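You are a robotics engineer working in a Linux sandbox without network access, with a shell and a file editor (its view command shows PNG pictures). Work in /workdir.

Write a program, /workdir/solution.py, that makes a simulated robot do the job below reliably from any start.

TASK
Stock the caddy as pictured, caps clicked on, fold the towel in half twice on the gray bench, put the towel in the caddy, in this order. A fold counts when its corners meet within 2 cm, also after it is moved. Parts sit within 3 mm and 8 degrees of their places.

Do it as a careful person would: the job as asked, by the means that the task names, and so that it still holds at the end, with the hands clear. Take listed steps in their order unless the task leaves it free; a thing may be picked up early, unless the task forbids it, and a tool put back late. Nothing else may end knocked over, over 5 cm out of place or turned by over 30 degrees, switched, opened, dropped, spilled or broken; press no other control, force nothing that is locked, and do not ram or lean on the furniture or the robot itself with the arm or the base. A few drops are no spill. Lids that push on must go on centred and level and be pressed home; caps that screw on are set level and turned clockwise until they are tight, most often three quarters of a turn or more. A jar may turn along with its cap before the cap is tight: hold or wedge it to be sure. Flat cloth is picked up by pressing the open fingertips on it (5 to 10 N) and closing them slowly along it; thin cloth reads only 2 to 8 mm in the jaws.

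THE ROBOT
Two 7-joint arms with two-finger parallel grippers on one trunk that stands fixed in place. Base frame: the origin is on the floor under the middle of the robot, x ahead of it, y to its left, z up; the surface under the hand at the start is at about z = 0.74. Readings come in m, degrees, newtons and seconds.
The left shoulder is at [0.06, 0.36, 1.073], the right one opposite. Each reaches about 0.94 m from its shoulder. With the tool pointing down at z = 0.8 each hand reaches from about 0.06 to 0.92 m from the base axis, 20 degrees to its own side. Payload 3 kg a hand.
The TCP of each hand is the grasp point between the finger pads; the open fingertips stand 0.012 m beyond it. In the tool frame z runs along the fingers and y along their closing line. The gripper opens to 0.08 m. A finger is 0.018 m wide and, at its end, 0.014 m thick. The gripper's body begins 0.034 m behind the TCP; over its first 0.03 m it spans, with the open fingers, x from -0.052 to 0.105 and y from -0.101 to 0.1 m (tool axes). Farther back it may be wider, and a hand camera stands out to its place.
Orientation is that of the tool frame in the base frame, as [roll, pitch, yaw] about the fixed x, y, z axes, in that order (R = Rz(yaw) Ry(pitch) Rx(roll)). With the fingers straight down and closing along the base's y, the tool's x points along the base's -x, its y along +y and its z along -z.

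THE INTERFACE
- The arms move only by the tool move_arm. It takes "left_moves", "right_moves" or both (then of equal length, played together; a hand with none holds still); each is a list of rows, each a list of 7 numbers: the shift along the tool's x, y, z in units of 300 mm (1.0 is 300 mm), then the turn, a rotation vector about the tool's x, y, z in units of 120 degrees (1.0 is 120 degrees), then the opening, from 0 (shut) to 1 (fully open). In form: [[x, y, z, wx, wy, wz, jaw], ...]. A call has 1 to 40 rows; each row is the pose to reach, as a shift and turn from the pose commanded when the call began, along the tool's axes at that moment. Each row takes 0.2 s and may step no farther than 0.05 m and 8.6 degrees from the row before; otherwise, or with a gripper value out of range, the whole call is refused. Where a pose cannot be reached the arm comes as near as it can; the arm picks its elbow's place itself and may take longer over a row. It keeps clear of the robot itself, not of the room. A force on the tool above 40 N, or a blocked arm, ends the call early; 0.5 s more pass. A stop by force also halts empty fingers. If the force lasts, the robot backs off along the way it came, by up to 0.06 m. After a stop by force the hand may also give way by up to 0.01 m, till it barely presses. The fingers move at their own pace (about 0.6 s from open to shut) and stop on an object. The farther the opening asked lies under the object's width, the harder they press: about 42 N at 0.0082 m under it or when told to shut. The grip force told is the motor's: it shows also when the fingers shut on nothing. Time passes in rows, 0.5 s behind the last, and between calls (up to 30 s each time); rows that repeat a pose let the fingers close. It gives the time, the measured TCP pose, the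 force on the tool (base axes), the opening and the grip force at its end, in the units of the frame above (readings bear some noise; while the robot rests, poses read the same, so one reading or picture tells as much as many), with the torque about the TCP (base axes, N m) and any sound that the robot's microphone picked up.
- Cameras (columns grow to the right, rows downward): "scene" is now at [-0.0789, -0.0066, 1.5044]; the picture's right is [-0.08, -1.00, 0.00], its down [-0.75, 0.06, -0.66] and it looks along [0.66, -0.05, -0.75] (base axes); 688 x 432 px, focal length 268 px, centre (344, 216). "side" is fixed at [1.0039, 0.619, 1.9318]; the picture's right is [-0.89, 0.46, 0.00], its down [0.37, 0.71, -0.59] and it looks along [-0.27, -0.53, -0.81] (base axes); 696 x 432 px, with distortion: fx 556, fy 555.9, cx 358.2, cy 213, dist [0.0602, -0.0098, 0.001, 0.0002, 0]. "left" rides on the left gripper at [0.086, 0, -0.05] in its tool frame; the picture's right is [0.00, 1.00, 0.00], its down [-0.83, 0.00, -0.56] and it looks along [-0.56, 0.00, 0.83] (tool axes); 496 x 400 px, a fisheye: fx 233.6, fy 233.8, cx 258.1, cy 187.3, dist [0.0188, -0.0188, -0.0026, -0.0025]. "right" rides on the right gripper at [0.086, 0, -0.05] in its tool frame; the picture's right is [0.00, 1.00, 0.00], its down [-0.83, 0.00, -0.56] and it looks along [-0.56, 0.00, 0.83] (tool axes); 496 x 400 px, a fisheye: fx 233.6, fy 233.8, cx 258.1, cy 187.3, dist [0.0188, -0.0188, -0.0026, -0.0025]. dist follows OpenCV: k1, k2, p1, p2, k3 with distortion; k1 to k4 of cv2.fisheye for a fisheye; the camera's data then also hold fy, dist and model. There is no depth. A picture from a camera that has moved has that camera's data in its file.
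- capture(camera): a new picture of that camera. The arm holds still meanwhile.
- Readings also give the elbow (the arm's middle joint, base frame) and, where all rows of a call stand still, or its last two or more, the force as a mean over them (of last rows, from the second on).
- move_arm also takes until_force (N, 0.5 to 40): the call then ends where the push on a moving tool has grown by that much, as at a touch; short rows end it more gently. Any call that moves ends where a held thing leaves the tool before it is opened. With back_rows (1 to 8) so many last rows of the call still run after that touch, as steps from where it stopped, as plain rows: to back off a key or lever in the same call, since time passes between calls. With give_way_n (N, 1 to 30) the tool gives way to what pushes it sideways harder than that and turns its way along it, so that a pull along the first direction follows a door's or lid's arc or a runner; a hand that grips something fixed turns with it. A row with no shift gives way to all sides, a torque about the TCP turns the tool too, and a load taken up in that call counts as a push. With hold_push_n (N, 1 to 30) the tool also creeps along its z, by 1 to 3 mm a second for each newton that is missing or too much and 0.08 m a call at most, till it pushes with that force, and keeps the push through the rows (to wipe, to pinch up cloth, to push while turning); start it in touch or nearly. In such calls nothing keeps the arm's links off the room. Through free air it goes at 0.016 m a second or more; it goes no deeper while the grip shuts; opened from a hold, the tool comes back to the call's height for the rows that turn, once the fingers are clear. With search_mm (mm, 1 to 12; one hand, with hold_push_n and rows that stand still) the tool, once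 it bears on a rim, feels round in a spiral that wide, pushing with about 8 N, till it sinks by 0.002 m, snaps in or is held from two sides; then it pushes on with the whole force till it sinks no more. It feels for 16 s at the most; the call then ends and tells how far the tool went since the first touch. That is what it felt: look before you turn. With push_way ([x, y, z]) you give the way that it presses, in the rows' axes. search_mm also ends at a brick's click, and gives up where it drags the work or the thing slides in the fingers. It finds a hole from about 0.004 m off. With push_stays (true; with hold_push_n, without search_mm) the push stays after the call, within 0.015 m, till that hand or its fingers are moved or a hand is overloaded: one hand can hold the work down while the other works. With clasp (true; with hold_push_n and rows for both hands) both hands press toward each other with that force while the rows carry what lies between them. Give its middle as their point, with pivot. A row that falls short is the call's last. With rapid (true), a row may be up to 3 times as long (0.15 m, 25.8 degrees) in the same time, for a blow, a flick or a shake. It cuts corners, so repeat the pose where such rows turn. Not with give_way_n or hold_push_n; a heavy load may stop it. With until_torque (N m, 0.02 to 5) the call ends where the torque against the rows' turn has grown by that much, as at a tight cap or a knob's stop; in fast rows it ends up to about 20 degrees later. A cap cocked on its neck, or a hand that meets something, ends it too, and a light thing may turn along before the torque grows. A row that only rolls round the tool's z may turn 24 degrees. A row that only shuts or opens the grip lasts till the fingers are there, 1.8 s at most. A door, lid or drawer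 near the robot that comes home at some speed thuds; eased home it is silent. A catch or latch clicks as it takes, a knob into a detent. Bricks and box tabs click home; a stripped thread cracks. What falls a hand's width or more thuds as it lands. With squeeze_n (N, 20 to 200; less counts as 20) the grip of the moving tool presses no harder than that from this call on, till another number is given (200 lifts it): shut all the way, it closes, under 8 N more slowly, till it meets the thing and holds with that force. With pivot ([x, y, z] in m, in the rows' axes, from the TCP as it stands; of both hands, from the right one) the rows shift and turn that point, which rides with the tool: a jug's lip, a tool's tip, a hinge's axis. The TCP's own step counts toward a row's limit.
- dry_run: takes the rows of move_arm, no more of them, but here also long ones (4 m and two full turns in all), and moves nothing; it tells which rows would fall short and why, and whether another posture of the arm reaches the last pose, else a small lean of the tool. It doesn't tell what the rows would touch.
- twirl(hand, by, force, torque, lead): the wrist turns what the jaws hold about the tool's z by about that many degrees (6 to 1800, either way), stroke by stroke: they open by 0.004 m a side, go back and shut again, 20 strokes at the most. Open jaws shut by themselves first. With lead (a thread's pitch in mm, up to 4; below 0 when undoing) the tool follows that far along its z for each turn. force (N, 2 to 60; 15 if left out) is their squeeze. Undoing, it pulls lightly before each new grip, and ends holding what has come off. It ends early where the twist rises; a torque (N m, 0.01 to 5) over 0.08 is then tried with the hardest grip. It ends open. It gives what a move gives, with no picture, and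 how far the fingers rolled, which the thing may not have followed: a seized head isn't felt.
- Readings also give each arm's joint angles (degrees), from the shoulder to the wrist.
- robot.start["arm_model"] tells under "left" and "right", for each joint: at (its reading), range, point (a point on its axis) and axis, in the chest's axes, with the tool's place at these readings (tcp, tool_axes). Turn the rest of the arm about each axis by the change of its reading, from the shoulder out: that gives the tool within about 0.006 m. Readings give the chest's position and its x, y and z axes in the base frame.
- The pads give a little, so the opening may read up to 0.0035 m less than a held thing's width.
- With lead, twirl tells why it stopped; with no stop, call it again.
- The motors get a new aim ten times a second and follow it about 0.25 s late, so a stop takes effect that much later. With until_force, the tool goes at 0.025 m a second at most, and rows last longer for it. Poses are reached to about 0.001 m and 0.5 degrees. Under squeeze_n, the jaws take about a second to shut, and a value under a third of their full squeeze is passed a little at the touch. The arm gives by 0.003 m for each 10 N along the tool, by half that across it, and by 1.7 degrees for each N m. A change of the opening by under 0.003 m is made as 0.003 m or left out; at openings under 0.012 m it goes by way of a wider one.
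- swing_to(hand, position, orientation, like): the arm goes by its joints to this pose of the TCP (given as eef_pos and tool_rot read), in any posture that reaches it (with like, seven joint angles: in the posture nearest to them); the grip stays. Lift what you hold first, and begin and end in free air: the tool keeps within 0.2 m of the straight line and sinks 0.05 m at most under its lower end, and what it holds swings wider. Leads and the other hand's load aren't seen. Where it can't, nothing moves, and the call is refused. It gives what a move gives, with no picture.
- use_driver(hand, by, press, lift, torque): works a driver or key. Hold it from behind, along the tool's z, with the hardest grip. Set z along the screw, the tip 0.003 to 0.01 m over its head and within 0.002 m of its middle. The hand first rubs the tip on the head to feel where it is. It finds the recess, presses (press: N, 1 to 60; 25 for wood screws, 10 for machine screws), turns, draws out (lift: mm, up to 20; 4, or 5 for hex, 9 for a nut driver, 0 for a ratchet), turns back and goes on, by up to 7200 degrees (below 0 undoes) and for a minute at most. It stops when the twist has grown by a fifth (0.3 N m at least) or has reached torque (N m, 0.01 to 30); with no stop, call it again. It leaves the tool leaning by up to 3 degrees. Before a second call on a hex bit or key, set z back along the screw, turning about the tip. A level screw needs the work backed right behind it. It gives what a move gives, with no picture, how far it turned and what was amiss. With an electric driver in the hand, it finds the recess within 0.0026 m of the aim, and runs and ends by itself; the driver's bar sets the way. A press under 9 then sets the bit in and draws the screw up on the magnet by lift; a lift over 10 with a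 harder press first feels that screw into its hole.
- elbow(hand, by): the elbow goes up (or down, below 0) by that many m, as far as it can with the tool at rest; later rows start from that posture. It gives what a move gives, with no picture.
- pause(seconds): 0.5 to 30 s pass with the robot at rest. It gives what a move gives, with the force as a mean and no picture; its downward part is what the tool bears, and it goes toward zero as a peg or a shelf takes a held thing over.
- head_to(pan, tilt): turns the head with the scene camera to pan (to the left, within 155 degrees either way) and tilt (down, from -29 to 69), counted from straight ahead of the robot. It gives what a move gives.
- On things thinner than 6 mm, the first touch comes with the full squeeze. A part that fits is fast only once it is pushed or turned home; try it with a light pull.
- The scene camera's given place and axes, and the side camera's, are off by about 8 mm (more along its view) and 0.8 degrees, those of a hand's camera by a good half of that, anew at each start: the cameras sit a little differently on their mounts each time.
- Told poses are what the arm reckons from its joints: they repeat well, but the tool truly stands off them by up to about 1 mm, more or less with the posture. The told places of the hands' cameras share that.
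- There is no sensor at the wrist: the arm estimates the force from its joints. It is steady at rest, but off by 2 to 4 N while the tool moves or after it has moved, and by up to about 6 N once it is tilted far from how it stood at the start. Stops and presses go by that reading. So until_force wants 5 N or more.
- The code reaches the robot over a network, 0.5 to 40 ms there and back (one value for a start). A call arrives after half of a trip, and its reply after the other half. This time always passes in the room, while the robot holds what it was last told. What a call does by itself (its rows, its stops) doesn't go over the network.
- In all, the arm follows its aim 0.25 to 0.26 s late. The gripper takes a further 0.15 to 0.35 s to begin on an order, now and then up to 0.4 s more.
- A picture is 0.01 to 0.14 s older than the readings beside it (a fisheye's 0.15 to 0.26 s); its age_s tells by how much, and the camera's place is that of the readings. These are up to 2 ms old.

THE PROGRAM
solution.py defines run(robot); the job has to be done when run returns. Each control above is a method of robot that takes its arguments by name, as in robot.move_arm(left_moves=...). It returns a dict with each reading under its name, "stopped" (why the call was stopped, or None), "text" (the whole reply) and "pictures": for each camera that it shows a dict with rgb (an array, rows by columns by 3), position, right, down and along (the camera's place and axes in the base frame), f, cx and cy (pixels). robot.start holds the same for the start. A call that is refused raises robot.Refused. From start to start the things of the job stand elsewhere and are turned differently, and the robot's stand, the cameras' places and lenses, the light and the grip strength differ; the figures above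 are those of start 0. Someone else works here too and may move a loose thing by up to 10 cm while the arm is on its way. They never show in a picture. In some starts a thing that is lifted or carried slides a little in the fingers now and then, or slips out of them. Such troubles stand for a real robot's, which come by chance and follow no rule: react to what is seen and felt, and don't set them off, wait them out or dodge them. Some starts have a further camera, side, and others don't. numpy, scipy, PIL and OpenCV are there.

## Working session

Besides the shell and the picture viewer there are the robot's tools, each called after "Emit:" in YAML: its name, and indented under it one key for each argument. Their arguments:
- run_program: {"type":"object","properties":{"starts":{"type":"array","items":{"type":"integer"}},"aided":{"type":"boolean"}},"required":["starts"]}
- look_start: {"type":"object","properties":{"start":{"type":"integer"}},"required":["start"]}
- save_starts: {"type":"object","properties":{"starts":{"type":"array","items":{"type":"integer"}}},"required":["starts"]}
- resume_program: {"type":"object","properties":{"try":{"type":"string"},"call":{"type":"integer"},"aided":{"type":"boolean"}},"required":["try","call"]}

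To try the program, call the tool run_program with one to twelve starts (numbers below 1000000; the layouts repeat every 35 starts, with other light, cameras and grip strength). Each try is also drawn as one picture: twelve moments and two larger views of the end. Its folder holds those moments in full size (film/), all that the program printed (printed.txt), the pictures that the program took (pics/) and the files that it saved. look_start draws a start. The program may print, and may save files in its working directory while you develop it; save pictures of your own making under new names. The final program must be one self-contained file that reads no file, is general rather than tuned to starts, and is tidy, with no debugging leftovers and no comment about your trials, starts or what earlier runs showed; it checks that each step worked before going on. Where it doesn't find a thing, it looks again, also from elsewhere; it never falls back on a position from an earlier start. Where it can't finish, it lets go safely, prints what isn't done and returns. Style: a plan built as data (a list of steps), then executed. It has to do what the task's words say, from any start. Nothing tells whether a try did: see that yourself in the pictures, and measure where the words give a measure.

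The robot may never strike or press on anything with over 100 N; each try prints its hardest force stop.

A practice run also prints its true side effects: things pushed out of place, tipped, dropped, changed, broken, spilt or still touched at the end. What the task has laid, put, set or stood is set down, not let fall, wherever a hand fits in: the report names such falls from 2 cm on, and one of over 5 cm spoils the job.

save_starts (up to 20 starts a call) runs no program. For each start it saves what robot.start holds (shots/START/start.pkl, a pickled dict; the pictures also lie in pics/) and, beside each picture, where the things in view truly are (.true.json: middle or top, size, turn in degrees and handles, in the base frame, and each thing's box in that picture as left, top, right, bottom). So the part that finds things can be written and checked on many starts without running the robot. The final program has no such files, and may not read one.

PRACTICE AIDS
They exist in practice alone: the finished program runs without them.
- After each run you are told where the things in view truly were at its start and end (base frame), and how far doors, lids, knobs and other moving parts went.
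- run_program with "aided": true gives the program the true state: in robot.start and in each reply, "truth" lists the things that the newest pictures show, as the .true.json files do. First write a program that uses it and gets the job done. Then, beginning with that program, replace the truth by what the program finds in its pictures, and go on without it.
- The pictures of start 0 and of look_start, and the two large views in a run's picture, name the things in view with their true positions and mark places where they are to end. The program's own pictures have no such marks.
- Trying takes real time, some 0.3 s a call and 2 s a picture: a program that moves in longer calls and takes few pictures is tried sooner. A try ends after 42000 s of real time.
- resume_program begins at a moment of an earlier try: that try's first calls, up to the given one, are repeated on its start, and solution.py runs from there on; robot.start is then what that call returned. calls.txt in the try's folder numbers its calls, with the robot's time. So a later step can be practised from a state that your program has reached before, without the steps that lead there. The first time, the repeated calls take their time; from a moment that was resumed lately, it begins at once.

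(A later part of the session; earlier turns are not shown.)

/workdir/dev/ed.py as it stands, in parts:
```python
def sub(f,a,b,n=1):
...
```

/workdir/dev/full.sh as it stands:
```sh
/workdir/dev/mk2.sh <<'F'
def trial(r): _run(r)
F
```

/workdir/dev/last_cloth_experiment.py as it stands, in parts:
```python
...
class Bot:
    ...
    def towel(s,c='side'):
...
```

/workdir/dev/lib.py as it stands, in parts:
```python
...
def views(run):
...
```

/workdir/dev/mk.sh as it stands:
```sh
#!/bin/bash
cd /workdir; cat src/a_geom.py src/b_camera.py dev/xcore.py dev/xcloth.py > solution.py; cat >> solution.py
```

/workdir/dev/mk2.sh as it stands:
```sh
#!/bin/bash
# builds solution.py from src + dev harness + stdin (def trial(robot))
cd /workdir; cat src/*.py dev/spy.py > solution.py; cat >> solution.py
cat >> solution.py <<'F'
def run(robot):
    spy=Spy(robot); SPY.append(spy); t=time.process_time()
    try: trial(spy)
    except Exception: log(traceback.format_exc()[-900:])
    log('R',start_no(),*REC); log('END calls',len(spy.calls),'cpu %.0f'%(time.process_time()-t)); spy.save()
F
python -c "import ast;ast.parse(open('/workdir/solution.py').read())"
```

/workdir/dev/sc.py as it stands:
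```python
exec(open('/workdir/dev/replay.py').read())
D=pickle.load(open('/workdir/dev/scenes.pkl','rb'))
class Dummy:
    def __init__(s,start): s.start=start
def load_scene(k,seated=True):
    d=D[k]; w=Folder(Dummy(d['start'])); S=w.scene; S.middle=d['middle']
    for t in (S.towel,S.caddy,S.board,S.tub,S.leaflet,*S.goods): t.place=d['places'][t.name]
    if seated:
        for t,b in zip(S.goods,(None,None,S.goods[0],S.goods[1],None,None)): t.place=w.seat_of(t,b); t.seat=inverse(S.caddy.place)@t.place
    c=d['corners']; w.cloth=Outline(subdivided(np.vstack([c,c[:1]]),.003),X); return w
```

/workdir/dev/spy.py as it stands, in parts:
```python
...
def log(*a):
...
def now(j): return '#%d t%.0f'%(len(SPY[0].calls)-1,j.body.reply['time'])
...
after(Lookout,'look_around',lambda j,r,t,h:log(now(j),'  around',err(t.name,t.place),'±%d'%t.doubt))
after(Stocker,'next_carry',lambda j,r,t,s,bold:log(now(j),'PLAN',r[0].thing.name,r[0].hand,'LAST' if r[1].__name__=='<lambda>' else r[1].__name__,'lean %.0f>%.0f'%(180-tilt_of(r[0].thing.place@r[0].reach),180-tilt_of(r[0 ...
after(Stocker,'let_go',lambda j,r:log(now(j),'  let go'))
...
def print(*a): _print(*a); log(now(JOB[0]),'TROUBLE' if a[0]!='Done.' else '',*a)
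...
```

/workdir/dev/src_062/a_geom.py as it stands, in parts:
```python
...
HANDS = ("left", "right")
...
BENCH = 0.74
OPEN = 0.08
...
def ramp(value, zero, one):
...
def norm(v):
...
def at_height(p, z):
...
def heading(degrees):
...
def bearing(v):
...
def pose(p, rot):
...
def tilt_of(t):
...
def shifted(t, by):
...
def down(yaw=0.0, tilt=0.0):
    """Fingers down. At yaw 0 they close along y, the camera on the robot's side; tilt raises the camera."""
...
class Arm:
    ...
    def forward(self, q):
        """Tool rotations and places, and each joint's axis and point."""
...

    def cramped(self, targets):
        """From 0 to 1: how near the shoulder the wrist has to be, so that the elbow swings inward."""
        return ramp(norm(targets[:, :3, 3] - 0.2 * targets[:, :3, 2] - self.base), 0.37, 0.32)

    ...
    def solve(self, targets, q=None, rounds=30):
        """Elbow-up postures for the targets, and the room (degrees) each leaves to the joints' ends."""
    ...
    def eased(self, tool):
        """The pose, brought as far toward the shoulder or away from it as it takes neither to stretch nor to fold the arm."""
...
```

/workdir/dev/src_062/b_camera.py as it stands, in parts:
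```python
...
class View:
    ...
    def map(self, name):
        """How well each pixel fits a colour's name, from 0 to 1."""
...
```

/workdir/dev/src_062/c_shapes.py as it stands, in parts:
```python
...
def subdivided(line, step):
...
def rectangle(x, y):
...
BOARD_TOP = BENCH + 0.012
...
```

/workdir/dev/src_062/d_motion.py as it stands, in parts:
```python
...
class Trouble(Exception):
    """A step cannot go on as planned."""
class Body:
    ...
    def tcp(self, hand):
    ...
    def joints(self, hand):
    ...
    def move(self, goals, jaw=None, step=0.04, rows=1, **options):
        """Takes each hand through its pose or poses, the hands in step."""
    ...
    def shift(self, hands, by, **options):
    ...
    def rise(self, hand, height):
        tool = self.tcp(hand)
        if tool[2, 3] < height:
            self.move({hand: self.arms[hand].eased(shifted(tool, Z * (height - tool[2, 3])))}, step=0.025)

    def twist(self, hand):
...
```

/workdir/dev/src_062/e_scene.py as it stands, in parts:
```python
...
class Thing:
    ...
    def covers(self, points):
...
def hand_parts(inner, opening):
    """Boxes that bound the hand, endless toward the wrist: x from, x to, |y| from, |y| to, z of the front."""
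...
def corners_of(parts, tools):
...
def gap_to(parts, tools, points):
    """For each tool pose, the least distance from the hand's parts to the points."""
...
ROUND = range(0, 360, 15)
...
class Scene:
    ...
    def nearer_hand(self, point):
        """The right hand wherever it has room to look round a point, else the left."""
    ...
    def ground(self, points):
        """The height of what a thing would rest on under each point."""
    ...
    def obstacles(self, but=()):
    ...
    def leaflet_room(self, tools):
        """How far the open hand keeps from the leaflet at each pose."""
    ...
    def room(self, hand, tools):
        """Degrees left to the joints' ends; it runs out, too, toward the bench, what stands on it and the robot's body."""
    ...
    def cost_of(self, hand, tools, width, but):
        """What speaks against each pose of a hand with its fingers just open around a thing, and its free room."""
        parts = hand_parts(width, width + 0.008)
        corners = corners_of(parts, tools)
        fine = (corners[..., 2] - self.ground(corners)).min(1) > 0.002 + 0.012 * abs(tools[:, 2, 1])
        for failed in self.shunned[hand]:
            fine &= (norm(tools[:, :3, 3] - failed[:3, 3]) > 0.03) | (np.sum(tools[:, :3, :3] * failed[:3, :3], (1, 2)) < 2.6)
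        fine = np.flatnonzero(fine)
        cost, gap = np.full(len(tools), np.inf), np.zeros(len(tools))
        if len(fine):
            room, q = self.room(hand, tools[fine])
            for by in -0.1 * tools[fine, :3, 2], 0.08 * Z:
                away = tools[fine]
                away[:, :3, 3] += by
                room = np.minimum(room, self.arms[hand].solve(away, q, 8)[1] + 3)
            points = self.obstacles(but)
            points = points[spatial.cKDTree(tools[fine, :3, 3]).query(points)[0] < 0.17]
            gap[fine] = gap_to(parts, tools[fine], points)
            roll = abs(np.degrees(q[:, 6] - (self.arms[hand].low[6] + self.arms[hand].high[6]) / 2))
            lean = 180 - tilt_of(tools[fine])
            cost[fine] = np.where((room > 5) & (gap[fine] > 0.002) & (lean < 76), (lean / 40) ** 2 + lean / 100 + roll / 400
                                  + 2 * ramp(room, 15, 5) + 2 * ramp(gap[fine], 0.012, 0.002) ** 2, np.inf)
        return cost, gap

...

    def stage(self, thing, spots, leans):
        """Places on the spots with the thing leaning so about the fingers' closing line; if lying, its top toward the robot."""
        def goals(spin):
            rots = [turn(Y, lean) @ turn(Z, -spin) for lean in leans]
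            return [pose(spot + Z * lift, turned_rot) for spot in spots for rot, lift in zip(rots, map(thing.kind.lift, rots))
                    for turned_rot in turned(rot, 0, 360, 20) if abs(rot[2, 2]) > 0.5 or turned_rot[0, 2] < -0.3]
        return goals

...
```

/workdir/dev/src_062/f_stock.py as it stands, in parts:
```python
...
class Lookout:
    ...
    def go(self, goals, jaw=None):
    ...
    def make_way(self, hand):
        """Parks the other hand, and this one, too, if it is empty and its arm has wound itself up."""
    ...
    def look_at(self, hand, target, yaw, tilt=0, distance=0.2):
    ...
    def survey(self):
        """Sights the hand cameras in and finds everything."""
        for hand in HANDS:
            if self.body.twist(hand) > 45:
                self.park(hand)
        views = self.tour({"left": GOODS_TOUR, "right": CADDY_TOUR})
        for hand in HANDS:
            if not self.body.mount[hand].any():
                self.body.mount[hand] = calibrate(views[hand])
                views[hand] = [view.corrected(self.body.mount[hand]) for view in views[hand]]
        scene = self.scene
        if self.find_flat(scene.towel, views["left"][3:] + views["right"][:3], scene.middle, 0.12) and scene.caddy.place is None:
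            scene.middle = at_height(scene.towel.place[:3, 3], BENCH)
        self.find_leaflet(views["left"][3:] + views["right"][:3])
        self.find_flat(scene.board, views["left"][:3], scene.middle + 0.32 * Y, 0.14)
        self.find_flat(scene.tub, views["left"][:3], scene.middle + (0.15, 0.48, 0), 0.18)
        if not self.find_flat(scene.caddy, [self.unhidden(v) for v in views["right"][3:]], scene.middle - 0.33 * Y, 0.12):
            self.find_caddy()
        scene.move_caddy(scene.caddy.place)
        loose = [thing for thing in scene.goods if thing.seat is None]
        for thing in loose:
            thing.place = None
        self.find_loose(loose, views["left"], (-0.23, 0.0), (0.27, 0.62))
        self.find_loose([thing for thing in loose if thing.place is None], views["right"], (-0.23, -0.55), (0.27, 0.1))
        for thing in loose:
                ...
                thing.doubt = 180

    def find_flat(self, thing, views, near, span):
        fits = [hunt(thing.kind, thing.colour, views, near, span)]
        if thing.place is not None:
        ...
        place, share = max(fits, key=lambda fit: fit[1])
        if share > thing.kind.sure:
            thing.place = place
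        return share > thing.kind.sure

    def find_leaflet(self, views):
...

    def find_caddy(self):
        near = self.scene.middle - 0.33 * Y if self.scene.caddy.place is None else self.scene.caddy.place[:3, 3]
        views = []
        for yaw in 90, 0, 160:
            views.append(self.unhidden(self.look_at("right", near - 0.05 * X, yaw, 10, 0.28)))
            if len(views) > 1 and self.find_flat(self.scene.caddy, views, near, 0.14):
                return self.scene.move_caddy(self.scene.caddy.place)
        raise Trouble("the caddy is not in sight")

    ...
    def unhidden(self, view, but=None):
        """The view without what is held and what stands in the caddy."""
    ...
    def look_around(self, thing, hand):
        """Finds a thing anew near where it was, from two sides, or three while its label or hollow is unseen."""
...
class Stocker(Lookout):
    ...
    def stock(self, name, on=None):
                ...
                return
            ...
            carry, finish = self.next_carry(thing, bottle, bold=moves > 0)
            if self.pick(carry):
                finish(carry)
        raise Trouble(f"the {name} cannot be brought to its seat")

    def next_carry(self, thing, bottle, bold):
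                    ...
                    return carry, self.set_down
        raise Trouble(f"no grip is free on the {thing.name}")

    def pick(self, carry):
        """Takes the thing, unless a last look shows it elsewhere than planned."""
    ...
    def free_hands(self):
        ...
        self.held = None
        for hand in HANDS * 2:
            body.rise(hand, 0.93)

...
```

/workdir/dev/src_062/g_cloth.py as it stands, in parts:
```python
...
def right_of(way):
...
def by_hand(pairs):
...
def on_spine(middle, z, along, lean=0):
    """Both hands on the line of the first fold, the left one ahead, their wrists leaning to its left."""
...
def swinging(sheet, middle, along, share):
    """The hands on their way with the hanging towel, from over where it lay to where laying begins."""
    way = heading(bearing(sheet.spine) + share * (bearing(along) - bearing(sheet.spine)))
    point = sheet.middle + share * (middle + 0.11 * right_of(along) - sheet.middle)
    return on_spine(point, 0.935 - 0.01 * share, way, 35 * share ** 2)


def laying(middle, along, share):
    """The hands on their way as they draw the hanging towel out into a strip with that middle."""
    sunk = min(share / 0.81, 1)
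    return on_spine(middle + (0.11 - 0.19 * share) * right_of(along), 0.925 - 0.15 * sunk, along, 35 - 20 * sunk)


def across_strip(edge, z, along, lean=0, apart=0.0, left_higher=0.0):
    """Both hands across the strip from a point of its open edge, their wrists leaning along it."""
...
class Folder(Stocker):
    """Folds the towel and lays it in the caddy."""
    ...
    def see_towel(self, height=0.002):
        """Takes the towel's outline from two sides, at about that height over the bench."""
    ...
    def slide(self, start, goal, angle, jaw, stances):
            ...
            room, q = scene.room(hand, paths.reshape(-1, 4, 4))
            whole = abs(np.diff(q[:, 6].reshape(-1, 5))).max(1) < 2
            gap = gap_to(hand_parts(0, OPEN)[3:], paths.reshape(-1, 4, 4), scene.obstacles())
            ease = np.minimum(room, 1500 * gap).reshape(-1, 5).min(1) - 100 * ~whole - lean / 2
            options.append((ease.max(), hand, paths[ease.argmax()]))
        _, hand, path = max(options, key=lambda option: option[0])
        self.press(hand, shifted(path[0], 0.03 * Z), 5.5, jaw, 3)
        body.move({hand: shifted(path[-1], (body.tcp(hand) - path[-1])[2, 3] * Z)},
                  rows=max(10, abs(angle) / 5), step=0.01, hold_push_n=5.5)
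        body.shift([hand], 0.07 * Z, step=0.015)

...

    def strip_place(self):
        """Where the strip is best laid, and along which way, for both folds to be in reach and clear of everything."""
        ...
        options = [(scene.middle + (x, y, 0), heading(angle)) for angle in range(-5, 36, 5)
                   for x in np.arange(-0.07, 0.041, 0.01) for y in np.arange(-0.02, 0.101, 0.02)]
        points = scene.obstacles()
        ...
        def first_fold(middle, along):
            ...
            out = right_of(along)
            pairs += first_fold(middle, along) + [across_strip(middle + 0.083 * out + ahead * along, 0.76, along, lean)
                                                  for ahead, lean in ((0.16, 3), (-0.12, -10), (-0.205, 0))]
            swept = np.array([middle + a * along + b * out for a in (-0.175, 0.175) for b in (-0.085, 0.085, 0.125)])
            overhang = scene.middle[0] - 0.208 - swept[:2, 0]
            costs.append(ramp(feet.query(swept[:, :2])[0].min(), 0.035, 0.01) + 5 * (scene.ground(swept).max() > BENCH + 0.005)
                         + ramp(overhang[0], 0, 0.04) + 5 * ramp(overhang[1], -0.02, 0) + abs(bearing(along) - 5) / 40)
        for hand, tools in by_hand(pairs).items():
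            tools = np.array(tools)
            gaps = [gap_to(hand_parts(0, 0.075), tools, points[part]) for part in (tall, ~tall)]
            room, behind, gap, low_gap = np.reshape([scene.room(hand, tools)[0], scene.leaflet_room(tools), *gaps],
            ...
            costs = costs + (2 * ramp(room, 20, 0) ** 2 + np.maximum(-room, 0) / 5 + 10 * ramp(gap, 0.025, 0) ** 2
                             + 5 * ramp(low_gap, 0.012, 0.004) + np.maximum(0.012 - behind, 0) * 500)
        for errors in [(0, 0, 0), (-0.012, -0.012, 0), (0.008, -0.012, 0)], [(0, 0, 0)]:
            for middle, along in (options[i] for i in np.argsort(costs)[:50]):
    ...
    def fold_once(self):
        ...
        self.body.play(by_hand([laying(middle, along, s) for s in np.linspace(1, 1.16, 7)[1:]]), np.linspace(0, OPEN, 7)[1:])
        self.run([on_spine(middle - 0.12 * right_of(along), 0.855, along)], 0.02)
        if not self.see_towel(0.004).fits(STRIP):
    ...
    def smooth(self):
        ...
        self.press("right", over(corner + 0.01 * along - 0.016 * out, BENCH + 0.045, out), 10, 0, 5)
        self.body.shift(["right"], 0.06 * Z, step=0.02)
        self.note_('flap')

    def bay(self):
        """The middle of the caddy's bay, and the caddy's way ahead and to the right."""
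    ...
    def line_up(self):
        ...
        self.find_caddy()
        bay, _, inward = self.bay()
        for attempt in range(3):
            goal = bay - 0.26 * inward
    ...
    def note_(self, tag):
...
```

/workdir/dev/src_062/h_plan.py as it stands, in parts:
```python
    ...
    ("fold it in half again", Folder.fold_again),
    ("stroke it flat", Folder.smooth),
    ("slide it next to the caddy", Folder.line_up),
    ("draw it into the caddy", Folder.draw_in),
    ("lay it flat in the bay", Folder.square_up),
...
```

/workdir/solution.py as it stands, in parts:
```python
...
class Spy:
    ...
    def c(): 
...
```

```bash
cd /workdir && python3 - <<'E'
exec(open('/workdir/dev/ed.py').read())
# rise off a wrist limit
sub('src/d_motion.py','''        tool = self.tcp(hand)
        if tool[2, 3] < height:
            self.move({hand: self.arms[hand].eased(shifted(tool, Z * (height - tool[2, 3])))}, step=0.025)
''','''        """Raises the hand; where it does not get there, it first turns the wrist's joints off their ends."""
        arm = self.arms[hand]
        for margin in 0, 0.3, 0.3:
            place, q = self.tcp(hand)[:3, 3], self.joints(hand)
            if place[2] < height - 0.01:
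                q[4:] = np.clip(q, arm.low + margin, arm.high - margin)[4:]
                rot = arm.forward(q[None])[0][0]
                self.move({hand: [pose(place + 0.01 * Z, rot), arm.eased(pose(at_height(place, height), rot))]}, step=0.025)
''')
sub('src/f_stock.py','''        for hand in HANDS * 2:
            body.rise(hand, 0.93)''','''        for hand in HANDS:
            body.rise(hand, 0.93)''')
# caddy in glare
sub('src/f_stock.py','''    def find_flat(self, thing, views, near, span):
''','''    def find_flat(self, thing, views, near, span, strictness=1.0):
''')
sub('src/f_stock.py','''        if share > thing.kind.sure:
            thing.place = place
        return share > thing.kind.sure
''','''        found = share > strictness * thing.kind.sure
        if found:
            thing.place = place
        return found
''')
sub('src/f_stock.py','''    def find_caddy(self):
''','''    def find_caddy(self):
        """Finds the caddy from two sides; where glare hides much of its rim, a fainter fit from three will do."""
''')
sub('src/f_stock.py','''        for yaw in 90, 0, 160:
            views.append(self.unhidden(self.look_at("right", near - 0.05 * X, yaw, 10, 0.28)))
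            if len(views) > 1 and self.find_flat(self.scene.caddy, views, near, 0.14):
''','''        for yaw, distance, strictness in (90, 0.28, None), (0, 0.28, 1.0), (160, 0.2, 0.6):
            views.append(self.unhidden(self.look_at("right", near - 0.05 * X, yaw, 10, distance)))
            if strictness and self.find_flat(self.scene.caddy, views, near, 0.14, strictness):
''')
# draw a hemmed-in thing clear
sub('src/f_stock.py','''            if self.pick(carry):
                finish(carry)
''','''            if carry is None:
                self.draw_clear(thing)
            elif self.pick(carry):
                finish(carry)
''')
sub('src/f_stock.py','''        raise Trouble(f"no grip is free on the {thing.name}")

''','''        return None, None

    def draw_clear(self, thing):
        """Draws a low thing that no grip can get at toward more room, under the fingertips."""
        body, scene, heights = self.body, self.scene, thing.cloud()[:, 2]
        top = at_height(thing.place[:3, 3], heights.max() + 0.012)
        hand, way = scene.nearer_hand(top), scene.way_out(thing)
        tools = np.array([pose(top, down(bearing(thing.place[:3, 2]) + yaw)) for yaw in (0, 180)])
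        cost = scene.cost_of(hand, tools, 0.018, [thing])[0]
        if way is None or np.ptp(heights) > 0.045 or np.isinf(cost.min()):
            raise Trouble(f"no grip is free on the {thing.name}")
        self.make_way(hand)
        self.go({hand: shifted(tools[cost.argmin()], 0.02 * Z)}, 0.018)
        body.shift([hand], -0.026 * Z, step=0.002, until_force=5)
        body.move({hand: body.tcp(hand)}, rows=5, hold_push_n=6)
        body.shift([hand], way, step=0.004, hold_push_n=6)
        body.shift([hand], 0.07 * Z, step=0.01)
        thing.place = shifted(thing.place, way)
        self.look_around(thing, hand)

''')
sub('src/e_scene.py','''    def stage(self, thing, spots, leans):
''','''    def way_out(self, thing):
        """The short slide along its ground that takes the thing farthest from all that stands; None if none is free."""
        cloud, others = thing.cloud(), self.obstacles([thing])
        every, tall = spatial.cKDTree(others), spatial.cKDTree(others[others[:, 2] > BOARD_TOP + 0.002, :2])

        def is_free(way):
            ahead, left, _ = thing.place[:3, 3] + way - self.middle
            return (ahead > -0.16 and abs(left) < 0.54 and self.towel.covers(cloud + way).sum() <= self.towel.covers(cloud).sum()
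                    and min(every.query(cloud + share * way)[0].min() for share in (0.2, 0.6, 1)) > 0.004)

        return max(filter(is_free, (0.05 * heading(angle) for angle in ROUND)), default=None,
                   key=lambda way: tall.query((thing.place[:3, 3] + way)[:2])[0])

    def stage(self, thing, spots, leans):
''')
# cloth
sub('src/g_cloth.py','middle + 0.11 * right_of(along) - sheet.middle','middle + 0.129 * right_of(along) - sheet.middle')
sub('src/g_cloth.py','''    return on_spine(middle + (0.11 - 0.19 * share) * right_of(along), 0.925 - 0.15 * sunk, along, 35 - 20 * sunk)
''','''    height = 0.925 - 0.15 * sunk + 0.07 * max(share - 1, 0)
    return on_spine(middle + (0.129 - 0.19 * share) * right_of(along), height, along, 35 - 20 * sunk)
''')
sub('src/g_cloth.py','on_spine(middle - 0.12 * right_of(along), 0.855, along)','on_spine(middle - 0.1 * right_of(along), 0.855, along)')
sub('src/g_cloth.py','''            whole = abs(np.diff(q[:, 6].reshape(-1, 5))).max(1) < 2
            gap = gap_to(hand_parts(0, OPEN)[3:], paths.reshape(-1, 4, 4), scene.obstacles())
            ease = np.minimum(room, 1500 * gap).reshape(-1, 5).min(1) - 100 * ~whole - lean / 2
''','''            roll = body.arms[hand].roll(q).reshape(-1, 5)
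            gap = gap_to(hand_parts(0, OPEN)[3:], paths.reshape(-1, 4, 4), scene.obstacles())
            ease = (np.clip(room, None, np.minimum(1500 * gap, 25)).reshape(-1, 5).min(1) - abs(roll).max(1) / 10
                    - 100 * (abs(np.diff(roll)).max(1) > 120) - lean / 2)
''')
sub('src/g_cloth.py','''        body.move({hand: shifted(path[-1], (body.tcp(hand) - path[-1])[2, 3] * Z)},
                  rows=max(10, abs(angle) / 5), step=0.01, hold_push_n=5.5)
''','''        path[:, 2, 3] = body.tcp(hand)[2, 3]
        body.move({hand: path[1:]}, rows=max(3, abs(angle) / 20), step=0.01, hold_push_n=5.5)
''')
sub('src/a_geom.py','''    def cramped(self, targets):
''','''    def roll(self, q):
        """By how many degrees the last joint is off the middle of its range."""
        return np.degrees(q[:, 6] - (self.low[6] + self.high[6]) / 2)

    def cramped(self, targets):
''')
sub('src/e_scene.py','''            roll = abs(np.degrees(q[:, 6] - (self.arms[hand].low[6] + self.arms[hand].high[6]) / 2))
            lean = 180 - tilt_of(tools[fine])
''','''            roll, lean = abs(self.arms[hand].roll(q)), 180 - tilt_of(tools[fine])
''')
sub('src/g_cloth.py','np.arange(-0.02, 0.101, 0.02)','np.arange(0, 0.121, 0.02)')
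sub('src/g_cloth.py','''            pairs += first_fold(middle, along) + [across_strip(middle + 0.083 * out + ahead * along, 0.76, along, lean)
                                                  for ahead, lean in ((0.16, 3), (-0.12, -10), (-0.205, 0))]
            swept = np.array([middle + a * along + b * out for a in (-0.175, 0.175) for b in (-0.085, 0.085, 0.125)])
            overhang = scene.middle[0] - 0.208 - swept[:2, 0]
            costs.append(ramp(feet.query(swept[:, :2])[0].min(), 0.035, 0.01) + 5 * (scene.ground(swept).max() > BENCH + 0.005)
                         + ramp(overhang[0], 0, 0.04) + 5 * ramp(overhang[1], -0.02, 0) + abs(bearing(along) - 5) / 40)
''','''            pairs += first_fold(middle, along) + [
                across_strip(middle + 0.083 * out + ahead * along, z, along, lean)
                for ahead, z, lean in ((0.157, 0.757, 3), (0.12, 0.758, 0), (-0.12, 0.772, -10), (-0.195, 0.764, 0))]
            swept = middle + 0.02 * out + subdivided(rectangle(0.35, 0.21), 0.01) @ [along, out]
            closed, opened = (scene.middle[0] - 0.212 - (middle - 0.172 * along + side * out)[0] for side in (-0.083, 0.083))
            cramp = ramp(norm((pairs[-1]["right"][:3, 3] - scene.arms["right"].base)[:2]), 0.3, 0.22)
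            costs.append(5 * ramp(feet.query(swept[:, :2])[0].min(), 0.03, 0.005) ** 2 + (max(closed, 0) / 0.035) ** 2
                         + 8 * ramp(opened, -0.015, 0.015) ** 2 + cramp + abs(bearing(along) - 5) / 40)
''')
sub('src/g_cloth.py','5 * ramp(low_gap, 0.012, 0.004)','5 * ramp(low_gap, 0.01, 0.004)')
sub('src/g_cloth.py','[(0, 0, 0), (-0.012, -0.012, 0), (0.008, -0.012, 0)]','[(0, 0, 0), (-0.008, -0.008, 0), (0.008, 0.004, 0)]')
sub('src/g_cloth.py','''        self.body.shift(["right"], 0.06 * Z, step=0.02)
        self.note_('flap')
''','''        self.body.shift(["right"], 0.06 * Z, step=0.02)
        self.see_towel(0.006)
        self.note_('flap')
''')
sub('src/g_cloth.py','''        self.find_caddy()
        bay, _, inward = self.bay()
''','''        bay, _, inward = self.bay()
''')
sub('src/h_plan.py','''    ("stroke it flat", Folder.smooth),
    ("slide it next to the caddy", Folder.line_up),
''','''    ("find the caddy again", Folder.find_caddy),
    ("slide the towel next to the caddy", Folder.line_up),
    ("stroke it flat", Folder.smooth),
    ("line it up with the caddy", Folder.line_up),
''')
sub('dev/spy.py',"lambda j,r,t,s,bold:log(now(j),'PLAN',","lambda j,r,t,s,bold:log(now(j),'PLAN none') if r[0] is None else log(now(j),'PLAN',")
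E
cat > dev/sp2.py <<'E'
exec(open('/workdir/dev/sc.py').read())
from multiprocessing import Pool
def comps(w,x,y,a):
    scene,sheet=w.scene,w.cloth; points=scene.obstacles(); tall=points[:,2]>BOARD_TOP+.002; feet=spatial.cKDTree(points[:,:2])
    middle,along=scene.middle+(x/1000,y/1000,0),heading(a); out=right_of(along)
    pairs=[swinging(sheet, middle, along, share) for share in (0.75, 1)] + [laying(middle, along, 1.15)]+[across_strip(middle + 0.083 * out + ahead * along, z, along, lean) for ahead, z, lean in ((0.157, 0.757, 3), (0.12, 0.758, 0), (-0.12, 0.772, -10), (-0.195, 0.764, 0))]
    swept = middle + 0.02 * out + subdivided(rectangle(0.35, 0.21), 0.01) @ [along, out]
    s='%4d %4d @%3d feet %3.0f over %3.0f %4.0f d%.0f'%(x,y,a,1000*feet.query(swept[:,:2])[0].min(),*(1000*(scene.middle[0]-.218-(middle-.172*along+sd*out)[0]) for sd in(-.083,.083)),1000*norm((pairs[-1]["right"][:3, 3] - scene.arms["right"].base)[:2]))
    for hand,tools in by_hand(pairs).items():
        tools=np.array(tools); r=scene.arms[hand].solve(tools)[1]
        s+=' | %s j%.0f(%d) L%.0f T%.0f B%.0f'%(hand[0],r.min(),r.argmin(),1000*scene.leaflet_room(tools).min(),1000*gap_to(hand_parts(0,.075),tools,points[tall]).min(),1000*gap_to(hand_parts(0,.075),tools,points[~tall]).min())
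    return s
def one(k):
    w=load_scene(k); seen=[]
    def cf(paths):
        f=sys._getframe(1)
        while f.f_code.co_name!='strip_place': f=f.f_back
        seen.append((f.f_locals['options'],f.f_locals['costs'])); return True
    w.body.could_follow=cf; w.strip_place(); O,K=seen[0]
    o=[(*np.round((m-w.scene.middle)[:2]*1000).astype(int),round(bearing(a))) for m,a in O]; order=np.argsort(K)
    return '%2d %s c%s '%(k,np.round(w.scene.middle[:2],2),np.round(K[order[[0,10,49]]],1))+comps(w,*o[order[0]])
with Pool(2) as p:
    for s in p.map(one,sorted([int(a) for a in sys.argv[1:]] or D,key=lambda k:tuple(np.round(D[k]['middle'][:2]/.05-.4)))): print(s)
E
OMP_NUM_THREADS=1 python3 dev/sp2.py
```

```text
22 [ 0.47 -0.27] c[1.7 2.5 4.8]  -10   60 @ 25 feet  77 over -17  -87 d251 | l j38(1) L54 T121 B13 | r j11(1) L20 T42 B61
32 [ 0.47 -0.22] c[0.5 0.8 1.7]   20  100 @ 10 feet  36 over -54  -83 d288 | l j24(5) L78 T92 B31 | r j13(0) L28 T114 B41
 8 [ 0.47 -0.17] c[3.8 5.7 6.9]  -30   40 @ 25 feet  60 over   3  -67 d246 | l j30(6) L37 T150 B17 | r j-2(1) L16 T23 B56
28 [ 0.47 -0.17] c[1.6 3.2 4.8]  -10   60 @  5 feet  87 over -29  -44 d272 | l j21(5) L36 T188 B24 | r j4(0) L14 T93 B40
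13 [ 0.47 -0.12] c[2.3 4.8 6.5]  -20  100 @ -5 feet  42 over -34  -19 d353 | l j8(6) L14 T144 B19 | r j10(0) L14 T131 B10
18 [ 0.47 -0.12] c[0.3 0.6 1.2]    0   80 @  5 feet  71 over -39  -54 d327 | l j14(5) L60 T158 B12 | r j14(0) L31 T111 B38
33 [ 0.47 -0.07] c[2.2 3.6 7.3]  -40   20 @ 15 feet  61 over  10  -33 d280 | l j16(5) L22 T172 B40 | r j5(0) L12 T39 B66
12 [ 0.52 -0.27] c[1.5 3.1 5.1]  -40   40 @ 20 feet  70 over  12  -45 d257 | l j16(1) L54 T132 B16 | r j13(1) L47 T40 B67
24 [ 0.52 -0.27] c[0.8 2.9 4. ]    0  120 @  0 feet  38 over -46  -46 d303 | l j11(1) L81 T47 B19 | r j13(0) L49 T151 B12
 1 [ 0.52 -0.22] c[2.  4.9 6.8]  -30   80 @ 25 feet  21 over   3  -67 d290 | l j33(6) L27 T85 B10 | r j13(6) L23 T59 B69
 6 [ 0.52 -0.22] c[1.5 2.8 4.4]  -30   80 @  0 feet  79 over -16  -16 d284 | l j24(5) L55 T152 B16 | r j7(0) L13 T125 B29
16 [ 0.52 -0.22] c[0.7 1.2 3. ]  -20   60 @  5 feet  88 over -19  -34 d280 | l j23(1) L59 T167 B24 | r j14(0) L22 T95 B41
31 [ 0.52 -0.22] c[0.5 0.7 2.3]  -20   60 @  5 feet  89 over -19  -34 d280 | l j23(1) L52 T154 B26 | r j14(0) L34 T94 B40
17 [ 0.52 -0.12] c[0.  0.1 0.5]  -20   20 @  5 feet  87 over -19  -34 d309 | l j22(5) L40 T181 B44 | r j25(5) L47 T58 B54
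21 [ 0.52 -0.07] c[0.5 0.6 0.9]  -40   20 @ 10 feet  76 over   6  -23 d321 | l j17(5) L66 T189 B50 | r j21(0) L28 T49 B62
30 [ 0.52 -0.07] c[ 6.8  8.7 15.7]  -70    0 @ 15 feet  47 over  40   -3 d281 | l j19(5) L14 T181 B43 | r j14(6) L12 T28 B62
23 [ 0.57 -0.27] c[2.2 4.  5.8]  -60  100 @ 20 feet  22 over  32  -25 d296 | l j29(1) L59 T139 B12 | r j14(6) L41 T93 B66
25 [ 0.57 -0.27] c[2.1 4.4 6. ]  -30   80 @ 25 feet  20 over   3  -67 d330 | l j8(1) L86 T103 B10 | r j25(5) L31 T59 B68
 4 [ 0.57 -0.22] c[0.8 2.7 4.9]  -40   60 @ 10 feet  76 over   6  -23 d307 | l j12(1) L32 T139 B13 | r j21(0) L26 T83 B44
19 [ 0.57 -0.22] c[0.6 1.  2.9]  -40   80 @  5 feet  31 over   1  -14 d315 | l j16(1) L43 T158 B11 | r j22(0) L47 T116 B38
26 [ 0.57 -0.22] c[0.6 2.2 3.7]  -20  120 @ -5 feet  26 over -34  -19 d361 | l j15(1) L49 T102 B11 | r j28(6) L34 T149 B13
27 [ 0.57 -0.22] c[0.4 1.4 3.5]  -20  120 @ -5 feet  36 over -34  -19 d361 | l j16(1) L66 T152 B16 | r j28(6) L35 T148 B12
 2 [ 0.57 -0.17] c[1.6 2.3 6.2]  -50    0 @ 15 feet  45 over  20  -23 d299 | l j19(1) L36 T178 B42 | r j15(6) L16 T25 B60
 5 [ 0.57 -0.17] c[0.  0.2 0.9]  -30   60 @  5 feet  90 over  -9  -24 d338 | l j25(1) L53 T163 B27 | r j27(5) L59 T96 B41
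 9 [ 0.57 -0.17] c[0.4 0.9 3. ]  -40   20 @ 10 feet  75 over   6  -23 d309 | l j17(1) L39 T174 B41 | r j21(0) L30 T49 B65
10 [ 0.57 -0.17] c[0.1 0.6 2.3]  -30   60 @  5 feet  81 over  -9  -24 d337 | l j24(1) L35 T161 B18 | r j26(5) L33 T95 B40
14 [ 0.57 -0.17] c[0.8 1.2 2.6]  -40   80 @ 10 feet  73 over   6  -23 d338 | l j24(5) L55 T131 B10 | r j26(5) L19 T101 B47
20 [ 0.57 -0.07] c[0.  0.2 1.1]  -30    0 @  5 feet  67 over  -9  -24 d359 | l j23(5) L40 T170 B47 | r j27(6) L50 T43 B69
 7 [ 0.62 -0.12] c[0.  0.3 1.1]  -30   80 @  5 feet  80 over  -9  -24 d419 | l j25(5) L55 T168 B21 | r j36(5) L48 T115 B40
11 [ 0.62 -0.12] c[0.1 0.4 1.9]  -30   60 @  5 feet  88 over  -9  -24 d408 | l j17(1) L75 T132 B25 | r j35(5) L39 T97 B40
15 [ 0.62 -0.12] c[0.  0.3 1.2]  -30   80 @  5 feet  80 over  -9  -24 d417 | l j25(5) L42 T156 B17 | r j36(5) L51 T114 B40
 3 [ 0.67 -0.17] c[3.9 6.4 9.5]  -60  100 @ 15 feet  19 over  30  -13 d417 | l j5(1) L49 T121 B12 | r j26(3) L44 T107 B62
34 [ 0.67 -0.17] c[ 4.8  9.  13.5]  -70   80 @ 25 feet  18 over  43  -27 d411 | l j19(1) L42 T132 B9 | r j28(3) L15 T62 B89
 0 [ 0.67 -0.12] c[2.9 5.4 7.3]  -70   20 @ 25 feet  40 over  43  -27 d408 | l j13(1) L118 T171 B11 | r j30(3) L65 T21 B55
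29 [ 0.67 -0.07] c[1.6 2.9 5.6]  -50   40 @ 10 feet  95 over  16  -13 d444 | l j13(1) L127 T175 B40 | r j13(3) L72 T66 B63
```

```bash
cd /workdir && bash dev/full.sh && echo ok
```

```text
ok
```

Emit:
run_program:
  starts: [1088,1154,1120,1149,1150,1133,1128,1142,1153,1121,1145,1146]
  aided: true

```text
start 1088: the simulator could not run this start; take another

start 1154: the simulator could not run this start; take another

start 1120: the simulator could not run this start; take another

start 1149: the simulator could not run this start; take another

start 1150: the simulator could not run this start; take another

start 1133: the simulator could not run this start; take another

start 1128: the simulator could not run this start; take another

start 1142: the simulator could not run this start; take another

start 1153: the simulator could not run this start; take another

start 1121: the simulator could not run this start; take another

start 1145: the simulator could not run this start; take another

start 1146: the simulator could not run this start; take another
```

```bash
cd /workdir && python3 -c "
import importlib.util,time
t=time.time(); s=importlib.util.spec_from_file_location('s','solution.py'); m=importlib.util.module_from_spec(s); s.loader.exec_module(m); print('import ok',time.time()-t)"; df -h /workdir /tmp | cat; du -sh runs; ls runs | tail -5; free -m
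```

```text
import ok 4.172185659408569
Filesystem      Size  Used Avail Use% Mounted on
/dev/vda        252G   11G   71G  13% /
/dev/vda        252G   11G   71G  13% /
8.1G	runs
062_start1118
062_start1119
063_start1119
064_start1119
065_start1119
               total        used        free      shared  buff/cache   available
Mem:            3984         417        3394          13         424        3567
Swap:              0           0           0
```

Emit:
run_program:
  starts: [1088]
  aided: true

```text
start 1088: the program ran to its end; ended at 175 s after 129 calls; force stops 0; side effects: none; picture: runs/067_start1088/film.png
truly, at the start (base frame, m): polish bottle middle [0.682, 0.291, 0.758], turned -155.0 degrees; cleaner bottle middle [0.809, 0.161, 0.758], turned -90.0 degrees; red buffing block middle [0.664, 0.16, 0.782], turned -169.0 degrees; blue buffing block middle [0.645, 0.097, 0.782], turned 153.0 degrees; black bottle cap middle [0.7, 0.056, 0.748], turned -60.0 degrees; black bottle cap middle [0.568, 0.202, 0.76], turned 64.0 degrees; towel middle [0.667, -0.171, 0.741], its own corners [[0.493, 0.009, 0.741], [0.492, -0.333, 0.741], [0.833, -0.343, 0.741], [0.834, 0.0, 0.741]], 100% lying open; gray bench top [0.847, -0.17, 0.74], turned 90.0 degrees; caddy top [0.681, -0.5, 0.746], turned -90.0 degrees; care goods board middle [0.627, 0.15, 0.746], turned -90.0 degrees; caddy middle [0.652, -0.5, 0.752], turned -90.0 degrees; towel tub middle [0.82, 0.362, 0.77], turned -89.0 degrees
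truly, at the end (base frame, m): polish bottle middle [0.682, 0.291, 0.758], turned -155.0 degrees; cleaner bottle middle [0.809, 0.161, 0.758], turned -90.0 degrees; red buffing block middle [0.664, 0.16, 0.782], turned -169.0 degrees; blue buffing block middle [0.645, 0.097, 0.782], turned 153.0 degrees; black bottle cap middle [0.7, 0.056, 0.748], turned -60.0 degrees; black bottle cap middle [0.568, 0.202, 0.76], turned 64.0 degrees; towel middle [0.667, -0.171, 0.741], its own corners [[0.493, 0.009, 0.741], [0.492, -0.333, 0.741], [0.833, -0.343, 0.741], [0.834, 0.0, 0.741]], 100% lying open; gray bench top [0.847, -0.17, 0.74], turned 90.0 degrees; caddy top [0.681, -0.5, 0.746], turned -90.0 degrees; caddy middle [0.652, -0.5, 0.752], turned -90.0 degrees; care goods board middle [0.627, 0.15, 0.746], turned -90.0 degrees
stock the polish bottle: no grip is free on the polish bottle
stock the polish bottle: no grip is free on the polish bottle
stock the polish bottle: no grip is free on the polish bottle
stock the polish bottle: no grip is free on the polish bottle
Not done: stock the polish bottle, stock the cleaner bottle, cap the polish bottle, cap the cleaner bottle, stock the red block, stock the blue block, fold the towel in half, fold it in half again, find the caddy again, slide the towel next to the caddy, stroke it flat, line it up with the caddy, draw it into the caddy, lay it flat in the bay
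```

```bash
cd /workdir && cat > /tmp/t.py <<'E'
exec(open('/workdir/dev/sc.py').read())
w=load_scene(3,False); S=w.scene; th=S.goods[0]
print(S.way_out(th)); cloud=th.cloud(); every=spatial.cKDTree(S.obstacles([th]))
for a in range(0,360,30):
    way=.05*heading(a); print(a,[round(1000*every.query(cloud+s*way)[0].min(),1) for s in (0,.2,.6,1)],th.place[:3,3]+way-S.middle)
top=at_height(th.place[:3,3],cloud[:,2].max()+.012); hand=S.nearer_hand(top); print(hand,np.ptp(cloud[:,2]))
tools=np.array([pose(top, down(bearing(th.place[:3, 2]) + yaw)) for yaw in (0, 180)])
print(S.cost_of(hand,tools,.018,[th]),S.room(hand,tools)[0],S.arms[hand].solve(tools)[1])
parts=hand_parts(.018,.026); c=corners_of(parts,tools); print((c[...,2]-S.ground(c)).min(1),gap_to(parts,tools,S.obstacles([th])))
for t in S.goods: print(t.name,gap_to(parts,tools,t.cloud()))
E
python3 /tmp/t.py
```

```text
[-0.05  0.    0.  ]
0 [np.float64(11.1), np.float64(3.5), np.float64(1.3), np.float64(0.6)] [0.0618 0.4647 0.018 ]
30 [np.float64(11.1), np.float64(2.6), np.float64(0.8), np.float64(1.2)] [0.0551 0.4897 0.018 ]
60 [np.float64(11.1), np.float64(4.1), np.float64(1.2), np.float64(0.6)] [0.0368 0.508  0.018 ]
90 [np.float64(11.1), np.float64(6.9), np.float64(2.2), np.float64(1.6)] [0.0118 0.5147 0.018 ]
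120 [np.float64(11.1), np.float64(11.9), np.float64(13.4), np.float64(22.6)] [-0.0132  0.508   0.018 ]
150 [np.float64(11.1), np.float64(16.4), np.float64(27.8), np.float64(40.7)] [-0.0315  0.4897  0.018 ]
180 [np.float64(11.1), np.float64(16.1), np.float64(16.1), np.float64(16.1)] [-0.0382  0.4647  0.018 ]
210 [np.float64(11.1), np.float64(11.7), np.float64(2.8), np.float64(2.5)] [-0.0315  0.4397  0.018 ]
240 [np.float64(11.1), np.float64(7.6), np.float64(3.3), np.float64(4.4)] [-0.0132  0.4214  0.018 ]
270 [np.float64(11.1), np.float64(6.9), np.float64(3.6), np.float64(4.3)] [0.0118 0.4147 0.018 ]
300 [np.float64(11.1), np.float64(7.7), np.float64(3.3), np.float64(4.4)] [0.0368 0.4214 0.018 ]
330 [np.float64(11.1), np.float64(6.3), np.float64(1.4), np.float64(0.8)] [0.0551 0.4397 0.018 ]
left 0.03600000000000003
(array([inf, inf]), array([0., 0.])) [-2.5329 61.1295] [-2.5329 61.1295]
[-0.0241 -0.0241] [0. 0.]
polish bottle [0.0025 0.0025]
cleaner bottle [0.0633 0.1072]
first cap [0.0605 0.0605]
second cap [0.1359 0.1741]
red block [0.0341 0.0529]
blue block [0.0993 0.1062]
```

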